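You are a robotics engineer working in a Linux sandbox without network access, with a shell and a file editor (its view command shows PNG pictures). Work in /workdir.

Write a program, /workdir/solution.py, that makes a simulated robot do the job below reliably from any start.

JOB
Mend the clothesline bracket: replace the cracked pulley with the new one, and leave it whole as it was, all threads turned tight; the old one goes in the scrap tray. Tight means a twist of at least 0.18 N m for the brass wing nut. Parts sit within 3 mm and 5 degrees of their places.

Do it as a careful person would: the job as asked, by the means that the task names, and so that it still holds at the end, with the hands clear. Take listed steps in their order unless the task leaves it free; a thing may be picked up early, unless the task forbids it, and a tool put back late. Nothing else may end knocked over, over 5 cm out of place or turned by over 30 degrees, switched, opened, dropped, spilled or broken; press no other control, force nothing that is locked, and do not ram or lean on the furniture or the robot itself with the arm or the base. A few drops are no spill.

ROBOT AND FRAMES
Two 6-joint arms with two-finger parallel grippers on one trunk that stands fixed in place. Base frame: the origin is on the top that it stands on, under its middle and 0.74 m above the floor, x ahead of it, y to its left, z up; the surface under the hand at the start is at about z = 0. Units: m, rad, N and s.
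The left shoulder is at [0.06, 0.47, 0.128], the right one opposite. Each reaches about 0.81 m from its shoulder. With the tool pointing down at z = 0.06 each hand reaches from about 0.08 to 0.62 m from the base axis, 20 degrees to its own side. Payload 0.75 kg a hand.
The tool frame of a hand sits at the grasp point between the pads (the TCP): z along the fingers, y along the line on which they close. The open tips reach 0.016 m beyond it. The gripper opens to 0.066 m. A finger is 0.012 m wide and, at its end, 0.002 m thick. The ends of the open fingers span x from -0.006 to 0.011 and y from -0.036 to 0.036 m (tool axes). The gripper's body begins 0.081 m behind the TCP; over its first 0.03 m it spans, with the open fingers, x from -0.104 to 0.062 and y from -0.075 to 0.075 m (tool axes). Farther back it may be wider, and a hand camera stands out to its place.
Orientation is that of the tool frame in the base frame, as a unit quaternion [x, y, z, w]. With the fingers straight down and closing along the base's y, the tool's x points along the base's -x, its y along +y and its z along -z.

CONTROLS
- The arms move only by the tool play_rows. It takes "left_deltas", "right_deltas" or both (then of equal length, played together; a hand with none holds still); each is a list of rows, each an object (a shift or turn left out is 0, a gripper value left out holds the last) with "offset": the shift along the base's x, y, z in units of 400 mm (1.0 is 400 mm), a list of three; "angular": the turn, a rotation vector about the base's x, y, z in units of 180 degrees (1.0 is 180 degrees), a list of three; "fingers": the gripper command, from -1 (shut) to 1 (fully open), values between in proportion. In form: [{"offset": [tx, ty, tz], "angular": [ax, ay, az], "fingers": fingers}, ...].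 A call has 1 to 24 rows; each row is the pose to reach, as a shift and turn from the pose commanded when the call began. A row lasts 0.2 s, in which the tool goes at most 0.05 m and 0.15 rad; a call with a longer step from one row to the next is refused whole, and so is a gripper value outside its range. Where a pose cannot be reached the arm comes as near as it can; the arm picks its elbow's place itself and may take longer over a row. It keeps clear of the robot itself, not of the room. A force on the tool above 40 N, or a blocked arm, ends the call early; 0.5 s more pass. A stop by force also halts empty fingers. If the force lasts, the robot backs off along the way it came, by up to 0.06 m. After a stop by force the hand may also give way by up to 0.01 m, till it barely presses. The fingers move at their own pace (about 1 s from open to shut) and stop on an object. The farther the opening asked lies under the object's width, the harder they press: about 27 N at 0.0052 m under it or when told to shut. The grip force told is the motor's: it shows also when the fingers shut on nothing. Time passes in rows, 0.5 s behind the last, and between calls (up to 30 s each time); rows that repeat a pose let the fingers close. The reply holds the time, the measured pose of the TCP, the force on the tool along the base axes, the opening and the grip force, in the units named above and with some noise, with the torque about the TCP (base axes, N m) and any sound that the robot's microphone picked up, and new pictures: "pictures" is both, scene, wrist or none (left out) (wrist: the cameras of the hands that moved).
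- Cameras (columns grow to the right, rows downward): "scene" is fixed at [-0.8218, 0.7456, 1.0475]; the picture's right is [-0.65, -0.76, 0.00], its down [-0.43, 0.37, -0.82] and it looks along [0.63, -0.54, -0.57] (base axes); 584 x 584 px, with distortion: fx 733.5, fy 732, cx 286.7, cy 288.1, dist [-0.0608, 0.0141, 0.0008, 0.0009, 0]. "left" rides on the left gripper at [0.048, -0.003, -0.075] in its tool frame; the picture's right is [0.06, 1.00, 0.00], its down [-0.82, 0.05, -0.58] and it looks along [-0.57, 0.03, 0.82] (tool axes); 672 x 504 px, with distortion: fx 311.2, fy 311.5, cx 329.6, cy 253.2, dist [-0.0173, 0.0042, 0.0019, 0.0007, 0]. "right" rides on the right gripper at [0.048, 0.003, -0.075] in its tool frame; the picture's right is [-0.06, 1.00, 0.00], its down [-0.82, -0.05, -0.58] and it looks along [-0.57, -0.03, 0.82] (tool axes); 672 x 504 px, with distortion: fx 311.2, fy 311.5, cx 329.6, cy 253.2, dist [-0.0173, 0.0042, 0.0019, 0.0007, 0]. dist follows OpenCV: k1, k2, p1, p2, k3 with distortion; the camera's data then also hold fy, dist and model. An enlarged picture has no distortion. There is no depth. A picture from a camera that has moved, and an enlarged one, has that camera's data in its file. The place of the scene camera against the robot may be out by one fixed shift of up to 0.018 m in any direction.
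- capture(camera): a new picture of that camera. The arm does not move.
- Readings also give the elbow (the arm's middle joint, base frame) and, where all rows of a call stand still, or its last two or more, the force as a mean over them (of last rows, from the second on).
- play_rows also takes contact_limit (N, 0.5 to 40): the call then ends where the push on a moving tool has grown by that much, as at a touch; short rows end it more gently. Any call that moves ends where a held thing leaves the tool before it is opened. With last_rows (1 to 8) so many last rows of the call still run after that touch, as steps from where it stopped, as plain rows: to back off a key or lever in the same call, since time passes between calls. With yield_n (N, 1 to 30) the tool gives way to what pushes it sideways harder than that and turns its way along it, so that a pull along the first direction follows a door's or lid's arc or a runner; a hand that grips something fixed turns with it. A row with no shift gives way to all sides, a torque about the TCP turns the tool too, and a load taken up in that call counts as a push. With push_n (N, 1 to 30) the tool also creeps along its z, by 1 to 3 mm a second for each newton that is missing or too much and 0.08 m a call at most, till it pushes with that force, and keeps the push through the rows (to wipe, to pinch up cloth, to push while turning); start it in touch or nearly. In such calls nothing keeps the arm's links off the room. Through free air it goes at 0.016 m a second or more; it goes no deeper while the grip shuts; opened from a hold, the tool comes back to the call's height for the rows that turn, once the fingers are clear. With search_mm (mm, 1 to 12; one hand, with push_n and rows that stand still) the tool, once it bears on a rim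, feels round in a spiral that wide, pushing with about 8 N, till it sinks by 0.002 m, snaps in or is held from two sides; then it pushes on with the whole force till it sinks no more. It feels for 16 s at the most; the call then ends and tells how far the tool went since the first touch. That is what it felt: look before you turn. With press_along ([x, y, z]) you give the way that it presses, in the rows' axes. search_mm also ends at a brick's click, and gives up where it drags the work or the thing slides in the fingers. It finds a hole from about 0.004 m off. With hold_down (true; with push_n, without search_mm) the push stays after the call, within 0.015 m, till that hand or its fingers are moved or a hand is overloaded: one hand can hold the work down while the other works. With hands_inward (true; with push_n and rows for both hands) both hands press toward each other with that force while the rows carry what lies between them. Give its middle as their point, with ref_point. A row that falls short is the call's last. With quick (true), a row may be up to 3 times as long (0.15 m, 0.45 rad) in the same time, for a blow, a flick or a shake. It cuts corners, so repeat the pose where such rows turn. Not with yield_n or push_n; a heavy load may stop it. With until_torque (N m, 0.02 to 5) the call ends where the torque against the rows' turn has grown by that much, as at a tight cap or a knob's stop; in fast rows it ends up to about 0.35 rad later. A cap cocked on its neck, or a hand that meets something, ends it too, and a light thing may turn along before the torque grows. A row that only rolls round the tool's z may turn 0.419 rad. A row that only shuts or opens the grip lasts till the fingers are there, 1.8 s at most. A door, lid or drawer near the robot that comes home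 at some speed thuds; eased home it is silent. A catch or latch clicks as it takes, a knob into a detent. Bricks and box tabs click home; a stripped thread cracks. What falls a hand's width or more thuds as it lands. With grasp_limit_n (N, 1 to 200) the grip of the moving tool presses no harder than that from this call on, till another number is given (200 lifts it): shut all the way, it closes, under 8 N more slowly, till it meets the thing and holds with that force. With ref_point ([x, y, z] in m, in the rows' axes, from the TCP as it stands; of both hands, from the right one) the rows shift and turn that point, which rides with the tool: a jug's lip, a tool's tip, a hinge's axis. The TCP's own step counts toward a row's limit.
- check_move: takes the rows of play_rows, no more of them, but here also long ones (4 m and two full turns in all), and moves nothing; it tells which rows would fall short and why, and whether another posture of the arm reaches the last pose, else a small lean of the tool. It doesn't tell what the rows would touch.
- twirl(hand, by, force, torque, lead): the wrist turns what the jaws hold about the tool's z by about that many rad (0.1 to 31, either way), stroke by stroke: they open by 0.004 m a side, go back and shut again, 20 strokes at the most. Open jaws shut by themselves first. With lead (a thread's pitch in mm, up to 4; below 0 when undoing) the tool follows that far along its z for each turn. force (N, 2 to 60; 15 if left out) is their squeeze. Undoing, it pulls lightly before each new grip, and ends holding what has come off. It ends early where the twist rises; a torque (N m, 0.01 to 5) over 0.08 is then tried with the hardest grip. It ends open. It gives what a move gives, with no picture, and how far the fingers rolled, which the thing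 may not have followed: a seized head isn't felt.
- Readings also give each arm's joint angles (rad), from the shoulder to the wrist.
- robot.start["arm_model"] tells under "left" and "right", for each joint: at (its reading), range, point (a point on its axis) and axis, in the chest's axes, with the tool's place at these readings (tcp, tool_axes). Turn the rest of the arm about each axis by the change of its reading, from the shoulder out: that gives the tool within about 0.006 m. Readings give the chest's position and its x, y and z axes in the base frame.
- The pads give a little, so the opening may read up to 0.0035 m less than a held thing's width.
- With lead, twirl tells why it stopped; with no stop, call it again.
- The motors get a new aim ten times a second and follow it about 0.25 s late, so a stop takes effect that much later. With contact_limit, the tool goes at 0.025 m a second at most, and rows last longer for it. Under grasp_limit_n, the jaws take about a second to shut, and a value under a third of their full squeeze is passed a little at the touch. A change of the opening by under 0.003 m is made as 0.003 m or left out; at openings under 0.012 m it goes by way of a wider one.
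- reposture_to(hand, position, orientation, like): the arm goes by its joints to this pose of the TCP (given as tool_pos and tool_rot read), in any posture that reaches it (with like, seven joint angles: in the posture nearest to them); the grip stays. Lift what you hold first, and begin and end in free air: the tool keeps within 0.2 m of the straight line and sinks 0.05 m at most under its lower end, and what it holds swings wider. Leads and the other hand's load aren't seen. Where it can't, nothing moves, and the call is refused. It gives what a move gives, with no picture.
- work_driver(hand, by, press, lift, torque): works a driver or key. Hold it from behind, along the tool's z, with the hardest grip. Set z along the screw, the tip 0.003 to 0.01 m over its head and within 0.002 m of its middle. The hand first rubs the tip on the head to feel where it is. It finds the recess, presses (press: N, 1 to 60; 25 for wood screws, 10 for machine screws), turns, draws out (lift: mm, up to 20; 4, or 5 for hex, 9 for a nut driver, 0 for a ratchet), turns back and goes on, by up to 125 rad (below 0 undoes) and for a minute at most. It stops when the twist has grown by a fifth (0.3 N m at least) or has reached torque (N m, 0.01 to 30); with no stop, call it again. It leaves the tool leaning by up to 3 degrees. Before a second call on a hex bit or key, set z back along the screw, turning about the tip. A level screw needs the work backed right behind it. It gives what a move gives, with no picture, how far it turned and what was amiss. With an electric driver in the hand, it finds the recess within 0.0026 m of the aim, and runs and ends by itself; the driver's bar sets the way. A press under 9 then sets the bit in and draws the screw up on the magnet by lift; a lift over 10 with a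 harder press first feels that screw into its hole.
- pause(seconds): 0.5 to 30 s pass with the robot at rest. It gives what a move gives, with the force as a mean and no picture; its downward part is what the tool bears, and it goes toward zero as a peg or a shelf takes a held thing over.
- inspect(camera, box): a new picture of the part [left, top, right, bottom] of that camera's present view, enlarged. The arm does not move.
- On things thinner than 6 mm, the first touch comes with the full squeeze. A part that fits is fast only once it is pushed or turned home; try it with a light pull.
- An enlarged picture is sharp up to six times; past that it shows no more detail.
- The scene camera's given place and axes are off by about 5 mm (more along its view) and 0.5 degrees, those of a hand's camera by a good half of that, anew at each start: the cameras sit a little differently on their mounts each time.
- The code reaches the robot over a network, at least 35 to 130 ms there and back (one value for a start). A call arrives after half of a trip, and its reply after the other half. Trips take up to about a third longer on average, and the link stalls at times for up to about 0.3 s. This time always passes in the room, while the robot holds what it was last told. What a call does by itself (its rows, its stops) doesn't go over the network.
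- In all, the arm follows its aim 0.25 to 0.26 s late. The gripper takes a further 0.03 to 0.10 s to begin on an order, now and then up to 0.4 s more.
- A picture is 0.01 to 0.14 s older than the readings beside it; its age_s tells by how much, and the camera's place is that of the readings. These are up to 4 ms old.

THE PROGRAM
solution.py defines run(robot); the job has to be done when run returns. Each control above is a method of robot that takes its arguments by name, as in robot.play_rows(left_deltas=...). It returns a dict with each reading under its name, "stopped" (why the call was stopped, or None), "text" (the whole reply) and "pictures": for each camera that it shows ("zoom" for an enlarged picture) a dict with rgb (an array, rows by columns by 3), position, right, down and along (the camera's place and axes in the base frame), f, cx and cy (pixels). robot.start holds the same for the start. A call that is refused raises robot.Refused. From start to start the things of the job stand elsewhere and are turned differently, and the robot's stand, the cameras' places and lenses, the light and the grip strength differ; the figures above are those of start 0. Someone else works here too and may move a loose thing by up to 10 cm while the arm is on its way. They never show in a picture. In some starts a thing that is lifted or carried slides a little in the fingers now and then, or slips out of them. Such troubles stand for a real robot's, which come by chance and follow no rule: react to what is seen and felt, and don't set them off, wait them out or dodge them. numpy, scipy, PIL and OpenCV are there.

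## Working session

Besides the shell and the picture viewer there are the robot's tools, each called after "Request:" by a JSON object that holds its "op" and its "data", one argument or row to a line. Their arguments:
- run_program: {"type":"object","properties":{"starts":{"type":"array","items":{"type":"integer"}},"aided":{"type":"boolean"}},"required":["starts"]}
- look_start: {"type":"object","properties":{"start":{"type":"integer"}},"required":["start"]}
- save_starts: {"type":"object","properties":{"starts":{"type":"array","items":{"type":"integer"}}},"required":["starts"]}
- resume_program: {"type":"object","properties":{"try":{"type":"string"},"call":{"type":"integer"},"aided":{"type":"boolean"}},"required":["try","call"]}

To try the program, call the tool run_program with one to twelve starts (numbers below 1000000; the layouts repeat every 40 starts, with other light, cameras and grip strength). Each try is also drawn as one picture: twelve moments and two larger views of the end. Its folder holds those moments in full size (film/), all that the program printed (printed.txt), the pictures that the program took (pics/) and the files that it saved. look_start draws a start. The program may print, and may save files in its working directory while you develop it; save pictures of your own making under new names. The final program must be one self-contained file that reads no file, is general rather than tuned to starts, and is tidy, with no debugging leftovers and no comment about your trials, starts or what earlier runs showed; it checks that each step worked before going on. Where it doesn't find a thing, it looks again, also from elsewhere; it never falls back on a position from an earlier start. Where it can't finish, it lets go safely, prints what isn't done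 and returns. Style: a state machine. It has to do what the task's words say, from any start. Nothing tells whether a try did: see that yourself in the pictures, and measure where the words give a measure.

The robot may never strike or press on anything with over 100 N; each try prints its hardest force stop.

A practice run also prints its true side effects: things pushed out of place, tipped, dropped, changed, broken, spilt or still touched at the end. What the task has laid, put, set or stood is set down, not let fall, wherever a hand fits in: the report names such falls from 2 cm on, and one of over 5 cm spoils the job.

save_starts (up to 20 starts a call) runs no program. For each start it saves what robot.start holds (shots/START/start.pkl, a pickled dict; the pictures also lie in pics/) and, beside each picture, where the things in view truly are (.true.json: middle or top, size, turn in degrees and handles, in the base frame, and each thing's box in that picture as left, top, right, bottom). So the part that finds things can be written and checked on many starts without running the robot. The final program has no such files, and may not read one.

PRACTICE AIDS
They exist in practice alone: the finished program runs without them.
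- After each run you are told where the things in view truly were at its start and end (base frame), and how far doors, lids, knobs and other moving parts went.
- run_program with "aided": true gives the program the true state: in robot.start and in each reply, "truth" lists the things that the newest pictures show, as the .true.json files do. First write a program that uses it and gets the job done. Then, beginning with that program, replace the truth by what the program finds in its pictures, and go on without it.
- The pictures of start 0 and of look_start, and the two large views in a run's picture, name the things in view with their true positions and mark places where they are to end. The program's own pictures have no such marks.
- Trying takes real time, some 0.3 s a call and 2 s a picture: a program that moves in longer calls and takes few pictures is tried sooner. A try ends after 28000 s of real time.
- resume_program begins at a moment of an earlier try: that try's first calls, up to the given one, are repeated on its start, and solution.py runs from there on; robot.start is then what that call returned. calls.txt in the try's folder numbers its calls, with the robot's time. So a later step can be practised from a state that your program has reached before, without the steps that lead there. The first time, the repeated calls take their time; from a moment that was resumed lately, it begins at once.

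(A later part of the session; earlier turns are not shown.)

Request:
{"op": "run_program", "data": {
  "starts": [0,3]
}}

```text
start 0: the program crashed; ended at 139 s after 79 calls; force stops 0; side effects: none; picture: runs/024_start0/film.png
truly, at the start (base frame, m): pulley middle [0.195, -0.015, 0.068], turned -90.0 degrees; pulley middle [0.234, -0.332, 0.009], turned -114.0 degrees; pulley middle [0.195, -0.195, 0.068], turned -90.0 degrees; keeper bar middle [0.195, -0.105, 0.083], turned -90.0 degrees; brass wing nut middle [0.195, -0.015, 0.099], turned -90.0 degrees; brass wing nut middle [0.195, -0.195, 0.099], turned -90.0 degrees; cracked pulley middle [0.195, -0.105, 0.068], turned -90.0 degrees; scrap tray top [0.23, 0.195, 0.004], turned -86.0 degrees; leaflet middle [0.492, -0.034, 0.133], turned -73.0 degrees; scrap tray middle [0.23, 0.195, 0.014], turned -86.0 degrees
truly, at the end (base frame, m): pulley middle [0.195, -0.015, 0.068], turned -90.0 degrees; pulley middle [0.234, -0.332, 0.009], turned -114.0 degrees; pulley middle [0.195, -0.195, 0.068], turned -90.0 degrees; keeper bar middle [0.195, -0.105, 0.083], turned -90.0 degrees; brass wing nut middle [0.195, -0.015, 0.099], turned -90.0 degrees; brass wing nut middle [0.195, -0.195, 0.099], turned -90.0 degrees; cracked pulley middle [0.195, -0.105, 0.068], turned -90.0 degrees; scrap tray top [0.23, 0.195, 0.004], turned -86.0 degrees; scrap tray middle [0.23, 0.195, 0.014], turned -86.0 degrees; leaflet middle [0.492, -0.034, 0.133], turned -73.0 degrees
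Traceback (most recent call last):
  File "solution.py", line 671, in run
    a.play([back] * 2 + [back + (goal + lead - back) * s for s in (0.3, 0.6, 0.85, 1)])
    ~~~~~~^^^^^^^^^^^^^^^^^^^^^^^^^^^^^^^^^^^^^^^^^^^^^^^^^^^^^^^^^^^^^^^^^^^^^^^^^^^^^
  File "solution.py", line 567, in play
    reply = self.robot.play_rows(**{self.side + '_deltas': rows}, **options)
Refused: row 1 steps farther than a row can; nothing moved

start 3: the program ran to its end; ended at 202 s after 114 calls; force stops 0; side effects: none; picture: runs/024_start3/film.png
truly, at the start (base frame, m): pulley middle [0.155, -0.035, 0.068], turned 90.0 degrees; pulley middle [0.235, 0.372, 0.009], turned 14.0 degrees; pulley middle [0.155, 0.145, 0.068], turned 90.0 degrees; keeper bar middle [0.155, 0.055, 0.083], turned 90.0 degrees; brass wing nut middle [0.155, -0.035, 0.099], turned 90.0 degrees; brass wing nut middle [0.155, 0.145, 0.099], turned 90.0 degrees; cracked pulley middle [0.155, 0.055, 0.068], turned 90.0 degrees; scrap tray top [0.12, -0.245, 0.004], turned 94.0 degrees; scrap tray middle [0.12, -0.245, 0.014], turned 94.0 degrees
truly, at the end (base frame, m): pulley middle [0.155, -0.035, 0.068], turned 90.0 degrees; pulley middle [0.235, 0.372, 0.009], turned 14.0 degrees; pulley middle [0.155, 0.145, 0.068], turned 90.0 degrees; keeper bar middle [0.155, 0.055, 0.083], turned 90.0 degrees; brass wing nut middle [0.155, -0.035, 0.099], turned 90.0 degrees; brass wing nut middle [0.155, 0.145, 0.099], turned 90.0 degrees; cracked pulley middle [0.155, 0.055, 0.068], turned 90.0 degrees; scrap tray top [0.12, -0.245, 0.004], turned 94.0 degrees; scrap tray middle [0.12, -0.245, 0.014], turned 94.0 degrees
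```

```bash
cd /workdir; cat runs/024_start0/dbg.txt; grep -v down runs/024_start3/dbg.txt | cut -c1-100
```

```text
left 0.195 -0.015 down mrad [ -0.    1.6  30.6   0.  -32.2  -0. ]
 settled [-1.1  1.3  1.4] aim-j [-1.   1.4 -0.5  1.  -2.4 -0.2]
   down [-0.5 -0.1  1.5] aim-j [-0.7  3.   7.2  1.5 -2.7  0. ]
   down [-0.6 -0.8 -1.5] aim-j [-0.6  1.2 10.2 -0.3 -3.   0.2]
   down [-0.7 -1.  -3.1] aim-j [-0.6  3.1 11.6 -1.  -3.6  0.3]
   down [-0.8 -0.7 -7.1] aim-j [-0.2  3.   8.5 -2.  -2.1  0.7]
   down [ -0.8   0.1 -11.6] aim-j [-0.1  3.7  2.4 -1.3  0.6  0.8]
 same side [-1.7 -1.3  8.2] lead [0. 0. 0. 0. 0. 0.] err [-4.  14.7  2.6  0.2  3.3 -2. ]
 same side [0.5 0.4 0.9] lead [-4.  14.7  2.6  0.2  3.3 -2. ] err [ 1.1  5.  -5.4  0.2  4.8  0.3]
 same side [-1.1 -0.6 -1.5] lead [-2.9 19.7 -2.8  0.4  8.2 -1.7] err [-3.7 -6.9  6.6  3.2 -6.1 -3.2]
 same side [-0.3  0.7  0.6] lead [-6.6 12.8  3.8  3.7  2.  -4.9] err [ 0.1  5.6 -7.4 -0.8  4.5  2.2]
   down [ 0.5  0.3 -1.4] aim-j [-4.4 13.2  8.5  0.9 -3.8 -0.6]
   down [ 0.6  0.7 -5. ] aim-j [-4.7 13.8  5.4  2.7 -2.3 -2.3]
   down [ 0.5  0.4 -7.2] aim-j [-4.4 13.7  8.4  0.9 -4.2 -1.9]
   down [  1.   -0.1 -10.5] aim-j [-4.5 13.8  7.2  2.9  0.4 -2. ]
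   down [  0.4   0.1 -13.8] aim-j [-4.7 12.   9.1  0.9 -3.3 -2.2]
 same side [ 1.6 -0.4  1.4]
   6 mm [ 1.5 -0.2 -4.2]
 same side [ 0.9 -1.1  0.4]
   press [ 1.1 -0.6 -4.7]
 settled [ 0.9 -0.4 -0.9]
   press [ 1.1 -2.  -3. ]
left 0.195 0.195 down mrad [ -0.    9.9  24.3   0.  -34.2  -0. ]
 settled [0.5 0.2 0.2] aim-j [ 0.9 -0.7  1.  -0.4 -1.4  2.6]
   down [ 0.9 -0.5 -0.1] aim-j [ 1.7  3.3  6.1 -1.3 -4.3  3.6]
   down [ 1.2 -0.6 -2.4] aim-j [ 1.8  5.1  6.7 -0.3 -3.9  3.5]
   down [ 1.1 -0.7 -5.1] aim-j [ 0.8  7.1  5.6  0.6 -2.1  0.2]
   down [ 1.2 -0.8 -7.7] aim-j [ 0.9  7.2  6.9  0.6 -3.5  0.3]
   down [  1.2  -0.8 -10.3] aim-j [ 0.9  7.8  7.7  0.6 -4.9  0.3]
 same side [ 0.2 -0.6  5. ] lead [0. 0. 0. 0. 0. 0.] err [-2.1  7.7  9.2  2.9 -8.8 -4.9]
 same side [-1.1 -0.1  0.1] lead [-2.1  7.7  9.2  2.9 -8.8 -4.9] err [-6.3  4.2 -4.1  4.7  4.3 -7.7]
 same side [-0.6 -0.6 -0.2] lead [ -8.4  11.9   5.    7.6  -4.5 -12.5] err [-0.9 -3.4  2.9 -2.8 -3.1 -0.1]
 same side [ 0.3  0.1 -0.6] lead [ -9.3   8.5   7.9   4.8  -7.6 -12.6] err [ 1.   2.2 -4.4  0.   6.7  7. ]
   down [ 0.8 -0.4 -3.2] aim-j [-7.5  9.   6.7  4.8 -2.4 -6.8]
   down [ 0.7 -0.1 -6.3] aim-j [-7.4  9.9  5.4  4.8 -2.  -6.7]
   down [ 0.8 -0.1 -9.7] aim-j [-5.9  8.7  5.3  2.9 -1.5 -4.6]
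   down [  0.5   0.2 -12.5] aim-j [-7.5 10.6  3.9  4.8 -1.1 -6.8]
   down [  0.7  -0.  -15.7] aim-j [-6.   8.6  5.2  2.9 -1.4 -4.7]
 same side [-0.4 -0.2  0.2]
   6 mm [ 0.8  0.1 -5.9]
 same side [0.6 0.1 0.9]
   press [ 0.4  0.7 -4.3]
 settled [ 0.9 -0.7  1. ]
   press [ 1.3 -1.8 -0.8]
right 0.195 -0.015 down mrad [  0.    1.7  30.6   0.  -32.2  -0. ]
 settled [-0.8 -0.4  0.6] aim-j [-0.5  1.1 -1.   0.  -0.1 -3.1]
   down [-0.3  0.5 -0.4] aim-j [-0.1  0.8  6.1  0.2 -2.4 -2.7]
   down [-0.5  0.4 -4.4] aim-j [-0.5  1.4  1.8  0.2  1.3 -3.1]
   down [-0.4  0.3 -6.7] aim-j [-0.2  1.9  3.3  0.2 -0.7 -2.8]
   down [-0.3  0.2 -9.2] aim-j [ 0.   2.3  4.2  0.2 -2.1 -2.6]
   down [ -0.3   0.1 -11.9] aim-j [ 0.4  5.1  0.5 -0.5  1.6 -2.2]
 same side [ 3.9 -0.3 12.8] lead [0. 0. 0. 0. 0. 0.] err [ 5.  17.7 13.   6.6 -6.8 -7.1]
 same side [-0.5 -1.   0.4] lead [ 5.  17.7 13.   6.6 -6.8 -7.1] err [-0.7  2.4 -2.7  0.8 -2.4  1.3]
 same side [ 1.5  1.1 -0.5] lead [ 4.3 20.1 10.2  7.4 -9.2 -5.9] err [ 3.3 -3.1  3.6 -2.5  3.2  2.5]
 same side [-0.4  0.2 -2. ] lead [ 7.5 16.9 13.9  4.8 -6.  -3.3] err [-1.2 -2.9 -1.8  0.8  2.  -2. ]
   down [-0.5  0.1 -5.6] aim-j [ 5.9 12.2 13.1  6.4 -5.9 -5.8]
   down [-0.6  0.2 -7.7] aim-j [ 6.  14.3 12.5  5.6 -4.8 -5.7]
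   down [ -1.3  -0.7 -12.5] aim-j [ 5.6 13.   8.8  4.4 -5.9 -4.6]
   down [ -1.6  -0.9 -16.8] aim-j [ 5.1 13.4  3.7  4.4 -1.2 -5.1]
   down [ -1.8  -1.4 -20. ] aim-j [ 5.  15.   0.3  4.4  0.6 -5.2]
 settled [-0.5 -0.6  0.6] aim-j [-0.9 -0.5  1.6  1.1 -0.8 -0.2]
 same side [-2.  -1.1  9.4] lead [0. 0. 0. 0. 0. 0.] err [-3.8 16.8  3.2 -1.5  1.7 -7.4]
 same side [ 0.2 -0.4  2. ] lead [-3.8 16.8  3.2 -1.5  1.7 -7.4] err [ 1.6 -0.   6.7 -3.5 -4.7  0.8]
 same side [-0.1  0.  -1.6] lead [-2.3 16.7  9.9 -5.  -3.1 -6.6] err [-0.5 -2.4 -1.3  0.8  1.   4.4]
 same side [-0.2 -0.2  1.8] lead [-2.8 14.3  8.6 -4.2 -2.1 -2.3] err [-1.6  0.2  5.7  2.7 -5.1 -2.4]
 same side [-0.5  2.5 -0.5]
   6 mm [-0.3  1.8 -6.4]
 same side [-0.1  0.5 -1. ]
   press [-0.2  0.9 -7. ]
 settled [-0.  -0.7 -2.4]
   press [-0.  -0.9 -6.3]
 settled [0.2 0.1 0.8] aim-j [ 1.5 -0.8  2.  -1.9 -2.9  2. ]
 same side [-0.6 -2.3  4.9] lead [0. 0. 0. 0. 0. 0.] err [-5.2 10.1  6.2  0.2  1.6 -7.3]
 same side [ 0.1  0.  -0.6] lead [-5.2 10.1  6.2  0.2  1.6 -7.3] err [-0.9 -3.   1.1  1.8 -1.7  0.6]
 same side [-0.   1.8  0.8] lead [-6.   7.1  7.3  2.1 -0.1 -6.6] err [ 2.6  8.8 -6.6  0.   2.2 -1.4]
 same side [-1.4 -0.9 -1.2] lead [-3.5 15.9  0.7  2.1  2.1 -8. ] err [-5.3 -7.5  3.8 -0.1 -5.3  0.7]
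 same side [ 1.7 -0.1  0.7]
   6 mm [ 1.7  0.3 -4.2]
 same side [1.2 0.3 0.5]
   press [ 1.5  0.8 -3.2]
 settled [-0.1  1.6 -0.6]
   press [ 0.9 -0.1 -0.7]
 settled [-1.6 -0.1 -0.2] aim-j [-1.2 -0.6  0.8 -0.1 -2.  -0.4]
 same side [ 2.3  1.  10.4] lead [0. 0. 0. 0. 0. 0.] err [ 4.8 14.5 10.1 -2.3 -0.4 -7.3]
 same side [-0.1 -0.7  0.7] lead [ 4.8 14.5 10.1 -2.3 -0.4 -7.3] err [ 0.9  3.9 -4.2 -1.7  1.3  1.5]
 same side [ 0.3  0.1 -0.9] lead [ 5.7 18.5  5.9 -4.1  0.9 -5.8] err [-0.6 -0.2 -2.7  2.7  3.6  1.4]
 same side [ 0.9 -0.1 -0.1] lead [ 5.1 18.3  3.2 -1.4  4.5 -4.4] err [ 2.9 -1.3  1.8 -2.7 -1.3  2.1]
 same side [-0.2  1.3 -1.1]
   6 mm [-0.6  1.  -7.2]
 same side [-1.5 -0.7 -1.3]
   press [-1.1  1.3 -3.9]
 settled [-0.3 -1.9 -3.7]
   press [ 0.4  0.4 -6. ]
 settled [ 0.2 -1.5 -0.1] aim-j [ 0.4  0.2 -0.4  1.1 -2.   0.1]
 same side [2.4 0.1 3.8] lead [0. 0. 0. 0. 0. 0.] err [ 5.1  7.8  4.9  2.9 -0.1 -5.7]
 same side [-0.3  0.   0.5] lead [ 5.1  7.8  4.9  2.9 -0.1 -5.7] err [ 2.6  2.1 -0.5 -5.6  0.2  2.2]
 same side [0.6 1.  0.4] lead [ 7.7  9.8  4.4 -2.7  0.1 -3.6] err [-2.6 -3.4  5.   4.7 -1.6 -1.9]
 same side [-0.  -1.   0.1] lead [ 5.1  6.5  9.4  2.  -1.6 -5.4] err [-0.3  2.4 -2.2  2.8 -1.1 -3.1]
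 same side [0.6 0.  0.9]
   6 mm [-0.2  0.6 -5.3]
 same side [0.3 0.6 0.7]
   press [ 0.3  1.  -3.9]
 settled [-0.4 -1.4 -0.4]
   press [ 0.6  0.9 -0.5]
```

```bash
cd /workdir/dev; wc -l src/*; cat build.sh; cat src/00_head.py src/10_shapes.py
```

```text
   95 src/00_head.py
  122 src/10_shapes.py
  212 src/20_sight.py
  209 src/30_arm.py
  212 src/40_room.py
  153 src/50_plan.py
  459 src/60_job.py
 1462 total
#!/bin/bash
# build.sh [final | SAVE_ALL level]
cd /workdir/dev
if [ "$1" = final ]; then cat src/*.py > ../solution.py; else cat src/*.py dev_tail.py | sed "s/^SAVE_ALL = 0/SAVE_ALL = ${1:-0}/; s/^MAX_TROUBLES = 5/MAX_TROUBLES = ${2:-5}/" > ../solution.py; fi
python3 -m py_compile ../solution.py && wc -l ../solution.py
"""Mend the clothesline bracket: swap its cracked pulley for the new one.

The hand cameras are aligned on their own fingers and the arms on the bracket.  Every
loose thing is followed by fitting its shape to the pictures.  A state machine (Job)
picks the next step from what is known about the things and checks each step by sight.
Lengths are in metres, except in the shape tables, which are in millimetres.
"""
import itertools
from collections import Counter, namedtuple

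import cv2
import numpy as np
from scipy import ndimage
from scipy.spatial import ConvexHull
from scipy.spatial.transform import Rotation

# ---------------------------------------------------------------- poses

UP = np.array([0.0, 0.0, 1.0])


def turn(vector):
    return cv2.Rodrigues(np.asarray(vector, float))[0]


def frame(rotation, position):
    pose = np.eye(4)
    pose[:3, :3], pose[:3, 3] = rotation, position
    return pose


def at(x=0.0, y=0.0, z=0.0, yaw=0.0):
    return frame(turn([0, 0, yaw]), [x, y, z])


def turned(x=0.0, y=0.0, z=0.0):
    return frame(turn([x, y, z]), [0, 0, 0])


def inverse(pose):
    return frame(pose[:3, :3].T, -pose[:3, :3].T @ pose[:3, 3])


def apply(pose, points):
    return np.asarray(points) @ pose[:3, :3].T + pose[:3, 3]


def gap(goal, pose):
    """The shift and the turn (six numbers) that bring pose to goal."""
    return np.r_[goal[:3, 3] - pose[:3, 3], Rotation.from_matrix(goal[:3, :3] @ pose[:3, :3].T).as_rotvec()]


def moved(pose, change):
    return frame(turn(change[3:]) @ pose[:3, :3], pose[:3, 3] + change[:3])


def shifted(pose, shift):
    return frame(pose[:3, :3], pose[:3, 3] + shift)


def spun(pose, pivot, angle):
    """The pose turned about the upright line through pivot, anticlockwise from above."""
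    return at(*pivot, angle) @ at(*-pivot) @ pose


def level(pose):
    return at(*pose[:3, 3], yaw_of(pose))


def yaw_of(pose):
    return np.arctan2(pose[1, 0], pose[0, 0])


def yaw_from(start, pose):
    return wrap(yaw_of(pose) - yaw_of(start))


def tilt_of(pose):
    return np.arccos(np.clip(pose[2, 2], -1, 1))


def apart(one, other):
    """The level distance between two poses."""
    return np.hypot(*(one[:2, 3] - other[:2, 3]))


def wrap(angle, period=2 * np.pi):
    return (angle + period / 2) % period - period / 2


def hand_down(x, y, z, yaw=0.0, lean=0.0):
    """A tool pose with the fingers down, leant about the line on which they close."""
    return at(x, y, z, yaw) @ turned(y=np.pi + lean)


# ---------------------------------------------------------------- shapes

# A body is a list of convex parts.  A part without a colour only hides what lies behind
# it; a traced part has an outline that is sharp enough to measure with.
Part = namedtuple('Part', 'colour points traced', defaults=[True])


def angles(count, span=2 * np.pi):
    return np.arange(count) * span / count


def box(xs, ys, zs):
    return np.array(list(itertools.product(xs, ys, zs))) / 1000


def disc(radius, zs, x=0, y=0, corners=40):
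    return np.array([(x + radius * np.cos(a), y + radius * np.sin(a), z) for a in angles(corners) for z in zs]) / 1000


def pulley_body(colour, x=0, z=0):
    return [Part(colour, disc(28, (z, z + 2.5), x)), Part(colour, disc(28, (z + 15.5, z + 18), x))]


def nut_body():
    wing = ((5, 2.5), (7, 2.5), (15, 7.3), (18, 12.8), (17.6, 19), (15.5, 21), (12.5, 21), (5.5, 10.5))
    wings = [np.array([(side * x, y, z) for x, z in wing for y in (-1.6, 1.6)]) / 1000 for side in (-1, 1)]
    return [Part('brass', points) for points in [disc(7, (0, 11), corners=24)] + wings]


def bar_body():
    holes = [Part('hole', disc(3.6, (10.1,), x, corners=16)) for x in (-90, 0, 90)]
    return [Part(None, box((-112, 112), (-12, 12), (0, 9.9))), Part('grey', box((-112, 112), (-12.25, 12.25), (10,)))] + holes


def tray_body():
    corners = itertools.product((-1, 1), repeat=2)
    rings = [disc(9, (z,), sx * (51 - inset), sy * (46 - inset), 16) for sx, sy in corners for z, inset in ((0, 2), (28, 0))]
    return [Part('red', np.vstack(rings))]


def bracket_body():
    """What stays in place: arm, blocks, wall plate, pins and the two sound pulleys."""
    parts = [Part(None, box((-163, 184), (-12.5, 12.5), (31, 55))), Part('grey', box((-160, 184), (-11, 11), (56,)), False),
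             Part(None, box((183, 188), (-41, 41), (3, 84))), Part(None, disc(4, (56.5, 86), corners=8))]
    for x in (-140, 152):
        parts += [Part(None, box((x - 16, x + 16), (-51, 51), (0, 35))), Part(None, box((x - 9, x + 9), (-15, 15), (31, 59)))]
    for x in (-90, 90):
        parts += pulley_body('green', x, 59) + [Part(None, disc(3, (88.2, 102.5), x, corners=8))]
    return parts


def finger_slice(width, side, height):
    """The corners of a finger's cross-section, so many millimetres behind its tip."""
    inner, outer, z = width * 500, width * 500 + 1.83 + 0.435 * height, 16 - height
    corners = [(-2.35 - 0.361 * height, inner + 0.102 * height), (-2.35 - 0.361 * height, outer),
               (7.6 + 0.203 * height, outer), (7.6 + 0.203 * height, inner + 0.102 * height)]
    return np.array([(x, side * y, z) for x, y in corners]) / 1000


def fingers_body(width):
    return [Part('dark', np.vstack([finger_slice(width, side, height) for height in span]), span[0] == 0)
            for side in (-1, 1) for span in ((0, 40), (36, 95))]


def hand_points(width):
    """Points spread over the fingers, their rail, the camera, the handle and the wrist."""
    def grid(*spans):
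        return box(*(np.linspace(low, high, 1 + int(np.ceil((high - low) / 16))) for low, high in spans))
    points = []
    for side, height in itertools.product((-1, 1), (0, 6, 12, 20, 28, 36, 45, 55, 65, 80, 95)):
        corners = finger_slice(width, side, min(height, 65))
        corners[:, 2] = (16 - height) / 1000
        corners[2:, 0] += 0.009 * (height >= 55)
        points += [corners, (corners + np.roll(corners, 1, axis=0)) / 2]
    points += [grid((-24, 24), (-75, 75), (-81, -81)), grid((45, 66), (-22, 22), (-72, -72)),
               box((-24, 0, 24), (-75, 75), (-110,)), box((66,), (-22, 0, 22), (-95,)),
               grid((-110, -30), (-22, 22), (-106, -106)), box((-110,), (-22, 0, 22), (-126, -146)),
               disc(34, (-125, -155, -185, -215), corners=8)]
    return np.vstack(points)


def solid(points):
    """The faces of a convex solid, as rows of outward normal and offset."""
    return np.unique(ConvexHull(points).equations.round(5), axis=0)


def solids_of(body):
    return [solid(part.points) for part in body if np.ptp(part.points[:, 2]) > 0]


def grasp_at(height, yaw, lean=0.0, x=0.0, y=0.0):
    """The tool's pose on a thing when the middle of the pads' ends is at that height on it."""
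    return hand_down(x, y, height, yaw, lean) @ at(-0.0023, 0, -0.012)


# points: spread over its surface; yaws: turns at which it looks different; width: across the grasp;
# opening: of the fingers that go round it; grasps: for each lean, the tool's poses on it.
Kind = namedtuple('Kind', 'body solids points height yaws width opening grasps')


def pulley_kind(colour):
    points = disc(28, (0, 18), corners=16)
    grasps = [[grasp_at(0.007, yaw, lean) for yaw in angles(16)] for lean in np.radians([0, -15, 15, -30, 30])]
    return Kind(pulley_body(colour), [solid(points)], points, 0.018, [0.0], 0.056, 0.066, grasps)


NUT = Kind(nut_body(), solids_of(nut_body()), np.vstack([part.points for part in nut_body()])[::3], 0.021,
           angles(12, np.pi), 0.014, 0.05, [[grasp_at(0.0075, yaw) for yaw in angles(2)]])
BAR = Kind(bar_body(), solids_of(bar_body()), box(np.linspace(-112, 112, 15), (-12, 12), (0, 10)), 0.01,
           angles(24, np.pi), 0.024, 0.05, [[grasp_at(0.006, yaw) for yaw in angles(2)]])
TRAY = Kind(tray_body(),
            [solid(box((side * 54, side * 60), (-55, 55), (0, 28))) for side in (-1, 1)]
            + [solid(box((-60, 60), (side * 49, side * 55), (0, 28))) for side in (-1, 1)],
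            box(np.linspace(-58, 58, 7), np.linspace(-53, 53, 7), (2, 20)), 0.028, angles(12, np.pi), 0.003, 0.024,
            [[grasp_at(0.02, yaw + flip, 0, *apply(at(yaw=yaw), [along, wall, 0])[:2]) for flip in angles(2)
              for yaw, wall in zip(angles(4), (0.053, 0.058) * 2) for along in (-0.03, 0, 0.03)]])
BRACKET = Kind(bracket_body(), solids_of(bracket_body()), None, 0.1, [], 0, 0, [])
POLE = [solid(disc(50, (0, 40), corners=12)),
        solid(np.vstack([disc(42, (40,), corners=12), disc(30, (110,), corners=12)])),
        solid(np.vstack([disc(23, (100,), corners=12), disc(23, (600,), -160, corners=12)]))]
```

```bash
cd /workdir/dev; cat src/20_sight.py
```

```text
# ---------------------------------------------------------------- sight

WOOD = np.array([180.0, 135.0, 78.0])
Stroke = namedtuple('Stroke', 'part own corners')
Fit = namedtuple('Fit', 'values spread support edges')


def white_balance(pictures):
    """Channel gains that bring the table top to its standard colour."""
    pixels = np.vstack([cv2.blur(picture['rgb'], (5, 5))[:250:4, ::4].reshape(-1, 3) for picture in pictures]) + 1.0
    red, green, blue = pixels.T
    wood = (red > 50) & (blue < 0.65 * red) & (green > 0.5 * red) & (green < red)
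    return WOOD / np.median(pixels[wood], axis=0) if wood.sum() > 100 else np.ones(3)


def camera_pose(picture):
    axes = np.array([picture['right'], picture['down'], picture['along']], float).T
    return frame(Rotation.from_matrix(axes).as_matrix(), picture['position'])


def sample(image, pixels):
    pixels = np.asarray(pixels, np.float32)
    return cv2.remap(image, pixels[..., 0], pixels[..., 1], cv2.INTER_LINEAR, borderMode=cv2.BORDER_REPLICATE)


class View:
    """One picture, with the camera's pose in the room and the bodies known to be in it."""

    def __init__(self, picture, gains):
        self.focus = np.array([picture['f'], picture.get('fy', picture['f'])])
        self.centre = np.array([picture['cx'], picture['cy']])
        matrix = np.eye(3)
        matrix[:2, :2], matrix[:2, 2] = np.diag(self.focus), self.centre
        rgb = cv2.undistort(np.ascontiguousarray(picture['rgb']), matrix, np.array(picture.get('dist', [0] * 5), float))
        self.size = np.array(rgb.shape[1::-1])
        r, g, b = cv2.split(cv2.GaussianBlur(rgb * gains.astype(np.float32), (0, 0), 0.8))
        pale = b - 0.7 * g + 17
        # A field falls off across a thing's edge.  For cream, any change of colour counts.
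        self.field = {'green': g - r, 'red': r - 1.4 * g, 'brass': -pale, 'grey': pale, 'cream': cv2.merge([r, g, b]),
                      'hole': -pale, 'dark': -r - g - b}
        grey = (b > 0.8 * g) & (g > 55) & (r < 1.3 * g) & (r > 0.8 * g)
        # Brass mirrors what it stands on, so on steel it is only yellower than its surroundings.
        yellower = cv2.morphologyEx(pale, cv2.MORPH_BLACKHAT, np.ones((51, 51)))
        self.shows = {
            'green': g - r > 0.08 * (g + r) + 3,
            'red': r > 1.9 * g + 10,
            'brass': ((pale < -14) | (pale < 15) & (yellower > 32)) & (r > 1.1 * g),
            'grey': grey,
            'cream': (g > 0.83 * r) & (g < r) & (b * r < g * (1.85 * g - 0.8 * r)) & (b < 0.88 * g) & (b > 0.5 * g) & (g > 45),
            'hole': ~grey,
            'dark': np.maximum(r, b) < 75,
            'wood': (abs(r - 1.22 * g - 15) < 12 + np.maximum(pale, 0)) & (pale > -15) & (b < 0.87 * g) & (r > 1.15 * g) & (g > 45)}
        self.pose = np.eye(4)
        self.below = []     # (body, pose) of the things in the room
        self.above = []     # (body, pose) of the fingers and of what they hold

    def pixels(self, points):
        """Where points given in the camera's axes show."""
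        return points[..., :2] / np.maximum(points[..., 2:], 1e-4) * self.focus + self.centre

    def inside(self, pixels, margin=3):
        return ((pixels > margin) & (pixels < self.size - 1 - margin)).all(axis=-1)

    def ground(self, pixel, height):
        """The point at that height which shows at the pixel, or None above the horizon."""
        ray = self.pose[:3, :3] @ np.r_[(pixel - self.centre) / self.focus, 1]
        return self.pose[:3, 3] + ray * (height - self.pose[2, 3]) / ray[2] if ray[2] < -0.2 else None

    def corners(self, part, pose):
        """The corners of a part's outline, in the camera's axes."""
        points = apply(inverse(self.pose) @ pose, part.points)
        behind = points[:, 2] < 0.01
        if behind.all():
            return None
        if behind.any():
            a, b = points[behind][:, None], points[~behind][None]
            cuts = a + (b - a) * (0.01 - a[..., 2:]) / (b[..., 2:] - a[..., 2:])
            points = np.vstack([points[~behind], cuts.reshape(-1, 3)])
        return points[cv2.convexHull(self.pixels(points).astype(np.float32), returnPoints=False)[:, 0]]

    def paint(self, body=(), pose=None, held=False):
        """Draw all parts from the bottom up.  Gives them and, per pixel, the number of the top one."""
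        def parts(bodies, own=False):
            return [(part, where, own) for parts, where in bodies for part in parts]

        def height(layer):
            heights = apply(layer[1], layer[0].points)[:, 2]
            return min(heights.mean(), heights.min() + 0.006)
        own = parts([(body, pose)], True)
        layers = sorted(parts(self.below) + own * (not held), key=height) + parts(self.above) + own * held
        strokes, numbers = [], np.full(self.size[::-1], -1, np.int16)
        for part, where, is_own in layers:
            corners = self.corners(part, where)
            if corners is None:
                continue
            outline = np.round(self.pixels(corners) * 8).astype(np.int32)
            cv2.fillConvexPoly(numbers, outline, len(strokes), shift=3)
            if not is_own and part.colour in (None, 'dark', 'brass'):
                cv2.polylines(numbers, [outline], True, len(strokes), 4, shift=3)
            strokes.append(Stroke(part, is_own, corners))
        return strokes, numbers

    def outline(self, body, pose, held):
        """Points on the body's visible edges: per colour, in the body's axes, with pixels and normals."""
        strokes, numbers = self.paint(body, pose, held)
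        colours = np.array([stroke.part.colour for stroke in strokes] + [None])
        for number, (part, own, corners) in enumerate(strokes):
            if not (own and part.colour and part.traced):
                continue
            ends = np.vstack([corners, corners[:1]])
            path = self.pixels(ends)
            sides = np.diff(path, axis=0)
            length = np.r_[0, np.cumsum(np.hypot(*sides.T) + 1e-9)]
            spots = np.arange(1, length[-1], 4.0 if length[-1] > 200 else 2.5)
            pixels = np.c_[np.interp(spots, length, path[:, 0]), np.interp(spots, length, path[:, 1])]
            depths = 1 / np.interp(spots, length, 1 / ends[:, 2])
            normals = (sides[:, ::-1] * [1, -1] / np.diff(length)[:, None])[np.searchsorted(length, spots) - 1]
            keep = self.inside(pixels, 5)
            pixels, depths, normals = pixels[keep], depths[keep], normals[keep]
            inner, outer = (numbers[tuple(np.round(pixels + step * normals).astype(int).T[::-1])] for step in (-1.5, 2.5))
            keep = (colours[inner] == part.colour) & (outer < number) & (colours[outer] != part.colour)
            if keep.any():
                points = np.c_[(pixels - self.centre) / self.focus, np.ones(len(pixels))] * depths[:, None]
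                yield part.colour, apply(inverse(pose) @ self.pose, points[keep]), pixels[keep], normals[keep]

    def edges(self, colour, pixels, normals, reach):
        """For each point, how far along its normal the colour ends, or NaN if it does not."""
        steps = np.arange(-reach - 2, reach + 2.1, 0.5)
        lines = pixels[:, None] + normals[:, None] * steps[:, None]
        field, shows = sample(self.field[colour], lines), sample(self.shows[colour].view(np.uint8), lines) > 0
        fall = field[:, 3:-5] - field[:, 5:-3]
        fall = np.linalg.norm(fall, axis=2) if fall.ndim == 3 else fall
        proper = (shows[:, :-8] | shows[:, 2:-6]) & ~shows[:, 8:] & self.inside(lines[:, 4:-4])
        worth = fall * proper / (1 + (steps[4:-4] / reach) ** 2)
        rows, best = np.arange(len(pixels)), np.clip(worth.argmax(axis=1), 1, fall.shape[1] - 2)
        a, b, c = (fall[rows, best + k] for k in (-1, 0, 1))
        offsets = steps[4:-4][best] + 0.5 * np.clip((a - c) / np.minimum(2 * (a - 2 * b + c), -1e-6), -1, 1)
        return np.where(proper[rows, best] & (b > 2), offsets, np.nan)

    def match(self, body, pose, reach, held=False):
        """Slide the body's picture by up to reach pixels.  Gives the best agreement (up to 1) and its pose."""
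        strokes, numbers = self.paint(body, pose, held)
        own = [number for number, stroke in enumerate(strokes) if stroke.own]
        if not own:
            return 0.0, pose
        numbers = numbers[::2, ::2]
        covered = np.array([not stroke.own and number > own[0] for number, stroke in enumerate(strokes)] + [False])[numbers]
        alone = np.full(np.add(numbers.shape, 2 * reach), -1, np.int16)
        for number in own:
            outline = np.round((self.pixels(strokes[number].corners) / 2 + reach) * 8).astype(np.int32)
            cv2.fillConvexPoly(alone, outline, number, shift=3)
        left, top, wide, high = cv2.boundingRect(cv2.dilate((alone >= 0).view(np.uint8), np.ones((9, 9))))
        half, total, most = reach // 2, 0.0, 0.0
        for colour in {part.colour for part in body} - {None, 'hole'}:
            is_colour = np.array([stroke.part.colour == colour for stroke in strokes] + [False])
            area = is_colour[alone[top:top + high, left:left + wide]].astype(np.float32)
            if area.sum() < 4:
                continue
            rim = cv2.dilate(area, np.ones((7, 7))) - area
            template = area / area.sum() - rim / max(rim.sum(), 1)
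            foreign = is_colour[numbers] & ~np.isin(numbers, own)
            seen = np.pad(np.where(covered | foreign, 0, self.shows[colour][::2, ::2] - 0.5).astype(np.float32), reach + half)
            total = total + cv2.matchTemplate(seen[top:top + high + 2 * half, left:left + wide + 2 * half], template, cv2.TM_CCORR)
            most += 1
        if not most:
            return 0.0, pose
        _, best, _, spot = cv2.minMaxLoc(total)
        middle = apply(pose, np.vstack([part.points for part in body if part.colour]).mean(axis=0))
        there = self.ground(self.pixels(apply(inverse(self.pose), middle)) + 2 * (np.array(spot) - half), middle[2])
        return (0.0, pose) if there is None else (best / most, shifted(pose, there - middle))

    def fit(self, body, place, spread, start=None, held=False, reaches=(10, 6, 3, 2)):
        """Fit the body's outline to the picture.

        place(values) gives the body's pose; the values are expected round zero, with the
        covariance spread @ spread.T.  The first edges are sought from the pose start.
        """
        x, camera = np.zeros(spread.shape[1]), inverse(self.pose)
        for reach in reaches:
            traces = list(self.outline(body, place(spread @ x) if start is None else start, held))
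            if not traces:
                return Fit(spread @ x, spread, 0.0, 0)
            offsets = np.concatenate([self.edges(colour, pixels, normals, reach) for colour, _, pixels, normals in traces])
            found = np.isfinite(offsets)
            points, pixels, normals = (np.vstack([trace[k] for trace in traces])[found] for k in (1, 2, 3))
            targets = (pixels * normals).sum(axis=1) + offsets[found]

            def misses(x):
                return (self.pixels(apply(camera @ place(spread @ x), points)) * normals).sum(axis=1) - targets
            for scale in (100 if start is not None else reach, reach / 2, reach / 4):
                miss = misses(x)
                slopes = np.array([misses(x + step) - miss for step in np.eye(len(x)) * 1e-3]).T * 1e3
                weighted = slopes.T / (1 + (miss / scale) ** 2)
                normal = weighted @ slopes + np.eye(len(x))
                x = x - np.linalg.solve(normal, weighted @ miss + x)
            start = None
        good = int((abs(misses(x)) < 1.2).sum())
        return Fit(spread @ x, spread @ np.linalg.inv(np.linalg.cholesky(normal)).T, good / len(found), good)

    def blobs(self, colour, height):
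        """The places at that height of the patches of a colour that no known body explains."""
        strokes, numbers = self.paint()
        unexplained = self.shows[colour] & np.array([stroke.part.colour not in (colour, 'dark') for stroke in strokes] + [True])[numbers]
        _, _, stats, middles = cv2.connectedComponentsWithStats(cv2.dilate(unexplained.view(np.uint8), np.ones((3, 3))))
        for area, middle in zip(stats[1:, cv2.CC_STAT_AREA], middles[1:]):
            point = self.ground(middle, height)
            if point is not None and area > 40:
                distance = np.linalg.norm(point - self.pose[:3, 3])
                depth = (point - self.pose[:3, 3]) @ self.pose[:3, 2]
                yield point, area * depth ** 3 / distance / self.focus.prod()
```

```bash
cd /workdir/dev; cat src/30_arm.py
```

```text
# ---------------------------------------------------------------- arms

class Trouble(Exception):
    """A step did not go as planned."""


class Arm:
    """One arm.  Its poses are the best guess of the true ones: the readings plus the slack.

    The slack is six joint offsets and a shift of the base; sightings of the bracket update it.
    """

    JOINTS = [0, 1, 3, 4, 5, 6]
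    SHAKE = np.array([1, 1.5, -1.3, 1, 1, 1]) * 0.014

    def __init__(self, robot, side):
        self.robot, self.side = robot, side
        model, chest = robot.start['arm_model'][side], np.array(robot.start['chest position'])
        self.rest = np.array(model['at'])[self.JOINTS]
        self.limits = np.array(model['range'])[self.JOINTS]
        self.pivots = np.array(model['point'])[self.JOINTS] + chest
        self.axes = np.array(model['axis'])[self.JOINTS]
        self.axes /= np.linalg.norm(self.axes, axis=1, keepdims=True)
        self.rest_pose = frame(Rotation.from_matrix(np.array(model['tool_axes']).T).as_matrix(), model['tcp'] + chest)
        self.shoulder = self.pivots[1]
        self.outward = np.sign(self.shoulder[1])
        self.slack, self.aligned_at = np.zeros(9), self.rest
        self.load = None
        self.read(robot.start)
        self.aim = self.joints
        self.listed_mount = inverse(self.chain(self.joints)[0]) @ camera_pose(robot.start['pictures'][side])
        self.mount, self.gains = self.listed_mount, np.ones(3)

    def chain(self, joints):
        """The tool's pose as the robot would read it, and its Jacobian."""
        pose, pivots, axes = np.eye(4), np.empty((6, 3)), np.empty((6, 3))
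        for k, (pivot, axis, angle) in enumerate(zip(self.pivots, self.axes, joints - self.rest)):
            pivots[k], axes[k], rotation = apply(pose, pivot), pose[:3, :3] @ axis, turn(axis * angle)
            pose = pose @ frame(rotation, pivot - rotation @ pivot)
        pose = pose @ self.rest_pose
        return pose, np.vstack([np.cross(axes, pose[:3, 3] - pivots).T, axes.T])

    def solve(self, goal, joints):
        """Joint angles near the given ones at which the tool reads goal, and what is left over."""
        for _ in range(25):
            pose, jacobian = self.chain(joints)
            error = gap(goal, pose)
            if abs(error).max() < 1e-5:
                break
            step = np.linalg.solve(jacobian.T @ jacobian + 1e-6 * np.eye(6), jacobian.T @ error)
            joints = joints + step * min(1, 0.5 / abs(step).max())
        return joints, abs(error).max()

    def where(self, joints, change=0.0):
        slack = self.slack + change
        return shifted(self.chain(joints + slack[:6])[0], slack[6:])

    @property
    def pose(self):
        return self.where(self.joints)

    def joints_for(self, pose, near=None):
        """Joint angles that put the tool at pose, or None if there are none within the limits."""
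        seed = self.rest.copy() if near is None else near
        if near is None:
            old, new = (np.arctan2(*(p[:3, 3] - self.shoulder)[1::-1]) for p in (self.rest_pose, pose))
            seed[0] += wrap(new - old) * self.axes[0, 2]
            now, jacobian = self.chain(seed)
            seed[5] += wrap(yaw_of(pose) - yaw_of(now)) * np.sign(jacobian[5, 5])
        joints, error = self.solve(shifted(pose, -self.slack[6:]), seed + self.slack[:6])
        joints = joints - self.slack[:6]
        if near is None:
            joints[5] = wrap(joints[5])
        margin = 0.02 if near is not None else 0.1
        within = (joints > self.limits[:, 0] + margin).all() and (joints < self.limits[:, 1] - margin).all()
        return joints if error < 1e-4 and within else None

    def must_reach(self, pose, near):
        joints = self.joints_for(pose, near)
        if joints is None:
            raise Trouble(f'the {self.side} hand cannot reach {pose[:3, 3].round(3)}')
        return joints

    def strain(self, pose):
        """How awkward the pose is for this arm: 0 at an easy reach, 1 when stretched or folded."""
        reach = np.linalg.norm(pose[:3, 3] - 0.2 * pose[:3, 2] - self.shoulder)
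        return ((reach - 0.38) / 0.19) ** 4 if reach < 0.597 else np.inf

    def between(self, start, end, step):
        """Poses on the straight line between two postures, each with joint angles close to it."""
        a, b = self.where(start)[:3, 3], self.where(end)[:3, 3]
        turning = sum(np.linalg.norm(gap(self.where(start + (end - start) * (k + 1) / 4),
                                         self.where(start + (end - start) * k / 4))[3:]) for k in range(4))
        count = int(max(np.linalg.norm(b - a) / step, turning / 0.11)) + 1
        for share in np.arange(1, count + 1) / count:
            joints = start + share * (end - start)
            yield frame(self.where(joints)[:3, :3], a + share * (b - a)), joints

    def line(self, start, end, step):
        return [self.solve(shifted(pose, -self.slack[6:]), joints + self.slack[:6])[0] - self.slack[:6]
                for pose, joints in self.between(start, end, step)]

    def overhead(self, joints):
        """A few postures on the way from the present one to another, well above the table."""
        lifted = np.array([0, -0.25, 0, 0, 0, 0])
        return [self.aim + (joints - self.aim) * share + lifted * np.sin(np.pi * share) for share in np.linspace(0.125, 1, 8)]

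    def rows(self, path):
        start, rows, last = self.chain(self.aim)[0], [], np.zeros(3)
        for joints in path:
            change = gap(self.chain(joints)[0], start)
            axis = change[3:] / max(np.linalg.norm(change[3:]), 1e-9)
            last = change[3:] + axis * 2 * np.pi * round(axis @ (last - change[3:]) / (2 * np.pi))
            rows.append({'offset': (change[:3] / 0.4).tolist(), 'angular': (last / np.pi).tolist()})
        return rows

    def accepts(self, path, alone=False):
        """Whether the robot could follow the path without meeting itself; alone: once the other arm has made way."""
        picks = np.unique(np.linspace(0, len(path) - 1, 24).round().astype(int))
        try:
            reply = self.robot.check_move(**{self.side + '_deltas': self.rows([path[k] for k in picks])})
        except self.robot.Refused:
            return False
        return 'fall short' not in reply['text'] or alone and 'it does with the' in reply['text']

    def read(self, reply):
        reading = frame(Rotation.from_quat(reply[self.side + '_tool_rot']).as_matrix(), reply[self.side + '_tool_pos'])
        self.joints = self.solve(reading, np.array(reply[self.side + '_joint angles'])[self.JOINTS])[0]
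        self.width = reply[self.side + '_width']
        self.force, self.torque = np.array(reply[self.side + '_force']), np.array(reply[self.side + '_torque'])

    def play(self, path, opening=None, **options):
        """Go through the joint angles in path.  Gives False if one of the options ended it early."""
        for first in range(0, len(path), 24):
            rows = self.rows(path[first:first + 24])
            if opening is not None:
                rows = [dict(row, fingers=opening / 0.033 - 1) for row in rows]
            reply = self.robot.play_rows(**{self.side + '_deltas': rows}, **options)
            self.read(reply)
            stop, short = reply['stopped'] or '', 'out of reach' in reply['text']
            self.aim = self.joints if stop or short or 'push_n' in options else path[first:first + 24][-1]
            if self.load and ('left the tool' in stop or self.width < self.load.kind.width / 2 - 0.002):
                raise Trouble(f'the {self.load.name} slipped out of the fingers')
            if short or stop and not options:
                raise Trouble(f'the {self.side} arm fell short: {stop or "out of reach"}')
            if stop:
                return False
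        return True

    def glide(self, pose, step=0.012):
        self.play(self.line(self.aim, self.must_reach(pose, self.aim), step))

    def shift(self, shift, step=0.012):
        self.glide(shifted(self.where(self.aim), shift), step)

    def settle(self, pose, tolerance=0.0012):
        """Come to rest at pose.  A fading shake frees the joints from their friction."""
        goal = self.must_reach(pose, self.aim)
        for trust in (0.9, 0.6, 0.6):
            self.play(self.line(self.aim, goal, 0.012) + [goal + self.SHAKE * (1 - k / 12) * (-1) ** k for k in range(13)])
            self.aim = self.aim + trust * (self.joints - self.aim)
            if np.linalg.norm(gap(pose, self.pose)[:3]) < tolerance:
                break

    def fingers(self, opening):
        self.play([self.aim] * 2, opening)

    def let_go(self, opening):
        self.load = None
        self.fingers(opening)

    def press(self, force, rows=2, **options):
        """Creep straight down until the hand pushes with that force."""
        self.play([self.aim] * rows, push_n=force, press_along=[0, 0, -1], **options)

    def twist(self, pivot, angle, rise=0.0, **options):
        """Turn the hand about the upright line through pivot, anticlockwise from above."""
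        start, path, count = self.where(self.aim), [self.aim], int(abs(angle) / 0.145) + 1
        for share in np.arange(1, count + 1) / count:
            path.append(self.must_reach(shifted(spun(start, pivot, angle * share), UP * rise * share), path[-1]))
        return self.play(path[1:], **options)

    def roll(self, angle):
        """Turn the wrist alone, anticlockwise from above."""
        change = np.r_[np.zeros(5), angle * np.sign(self.chain(self.aim)[1][5, 5])]
        count = int(abs(angle) / 0.4) + 1
        self.play([self.aim + change * k / count for k in range(1, count + 1)])

    def capture(self):
        return self.robot.capture(camera=self.side)['pictures'][self.side]

    def view(self, picture=None):
        picture = picture or self.capture()
        view = View(picture, self.gains)
        view.arm, view.width = self, self.width
        view.joints = self.solve(camera_pose(picture) @ inverse(self.listed_mount), self.joints)[0]
        return view

    def align_camera(self, picture):
        """Find where the camera truly sits, from the outline of the open fingers."""
        view, body = View(picture, self.gains), fingers_body(self.width)
        view.pose = self.listed_mount
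        fit = view.fit(body, lambda x: view.pose @ inverse(moved(view.pose, x)), np.diag([0.003] * 3 + [0.005] * 3),
                       view.match(body, np.eye(4), 40, True)[1], True, (12, 8, 4, 2, 2))
        if fit.support > 0.7:
            self.mount = moved(self.listed_mount, fit.values)
        return fit.support > 0.7
```

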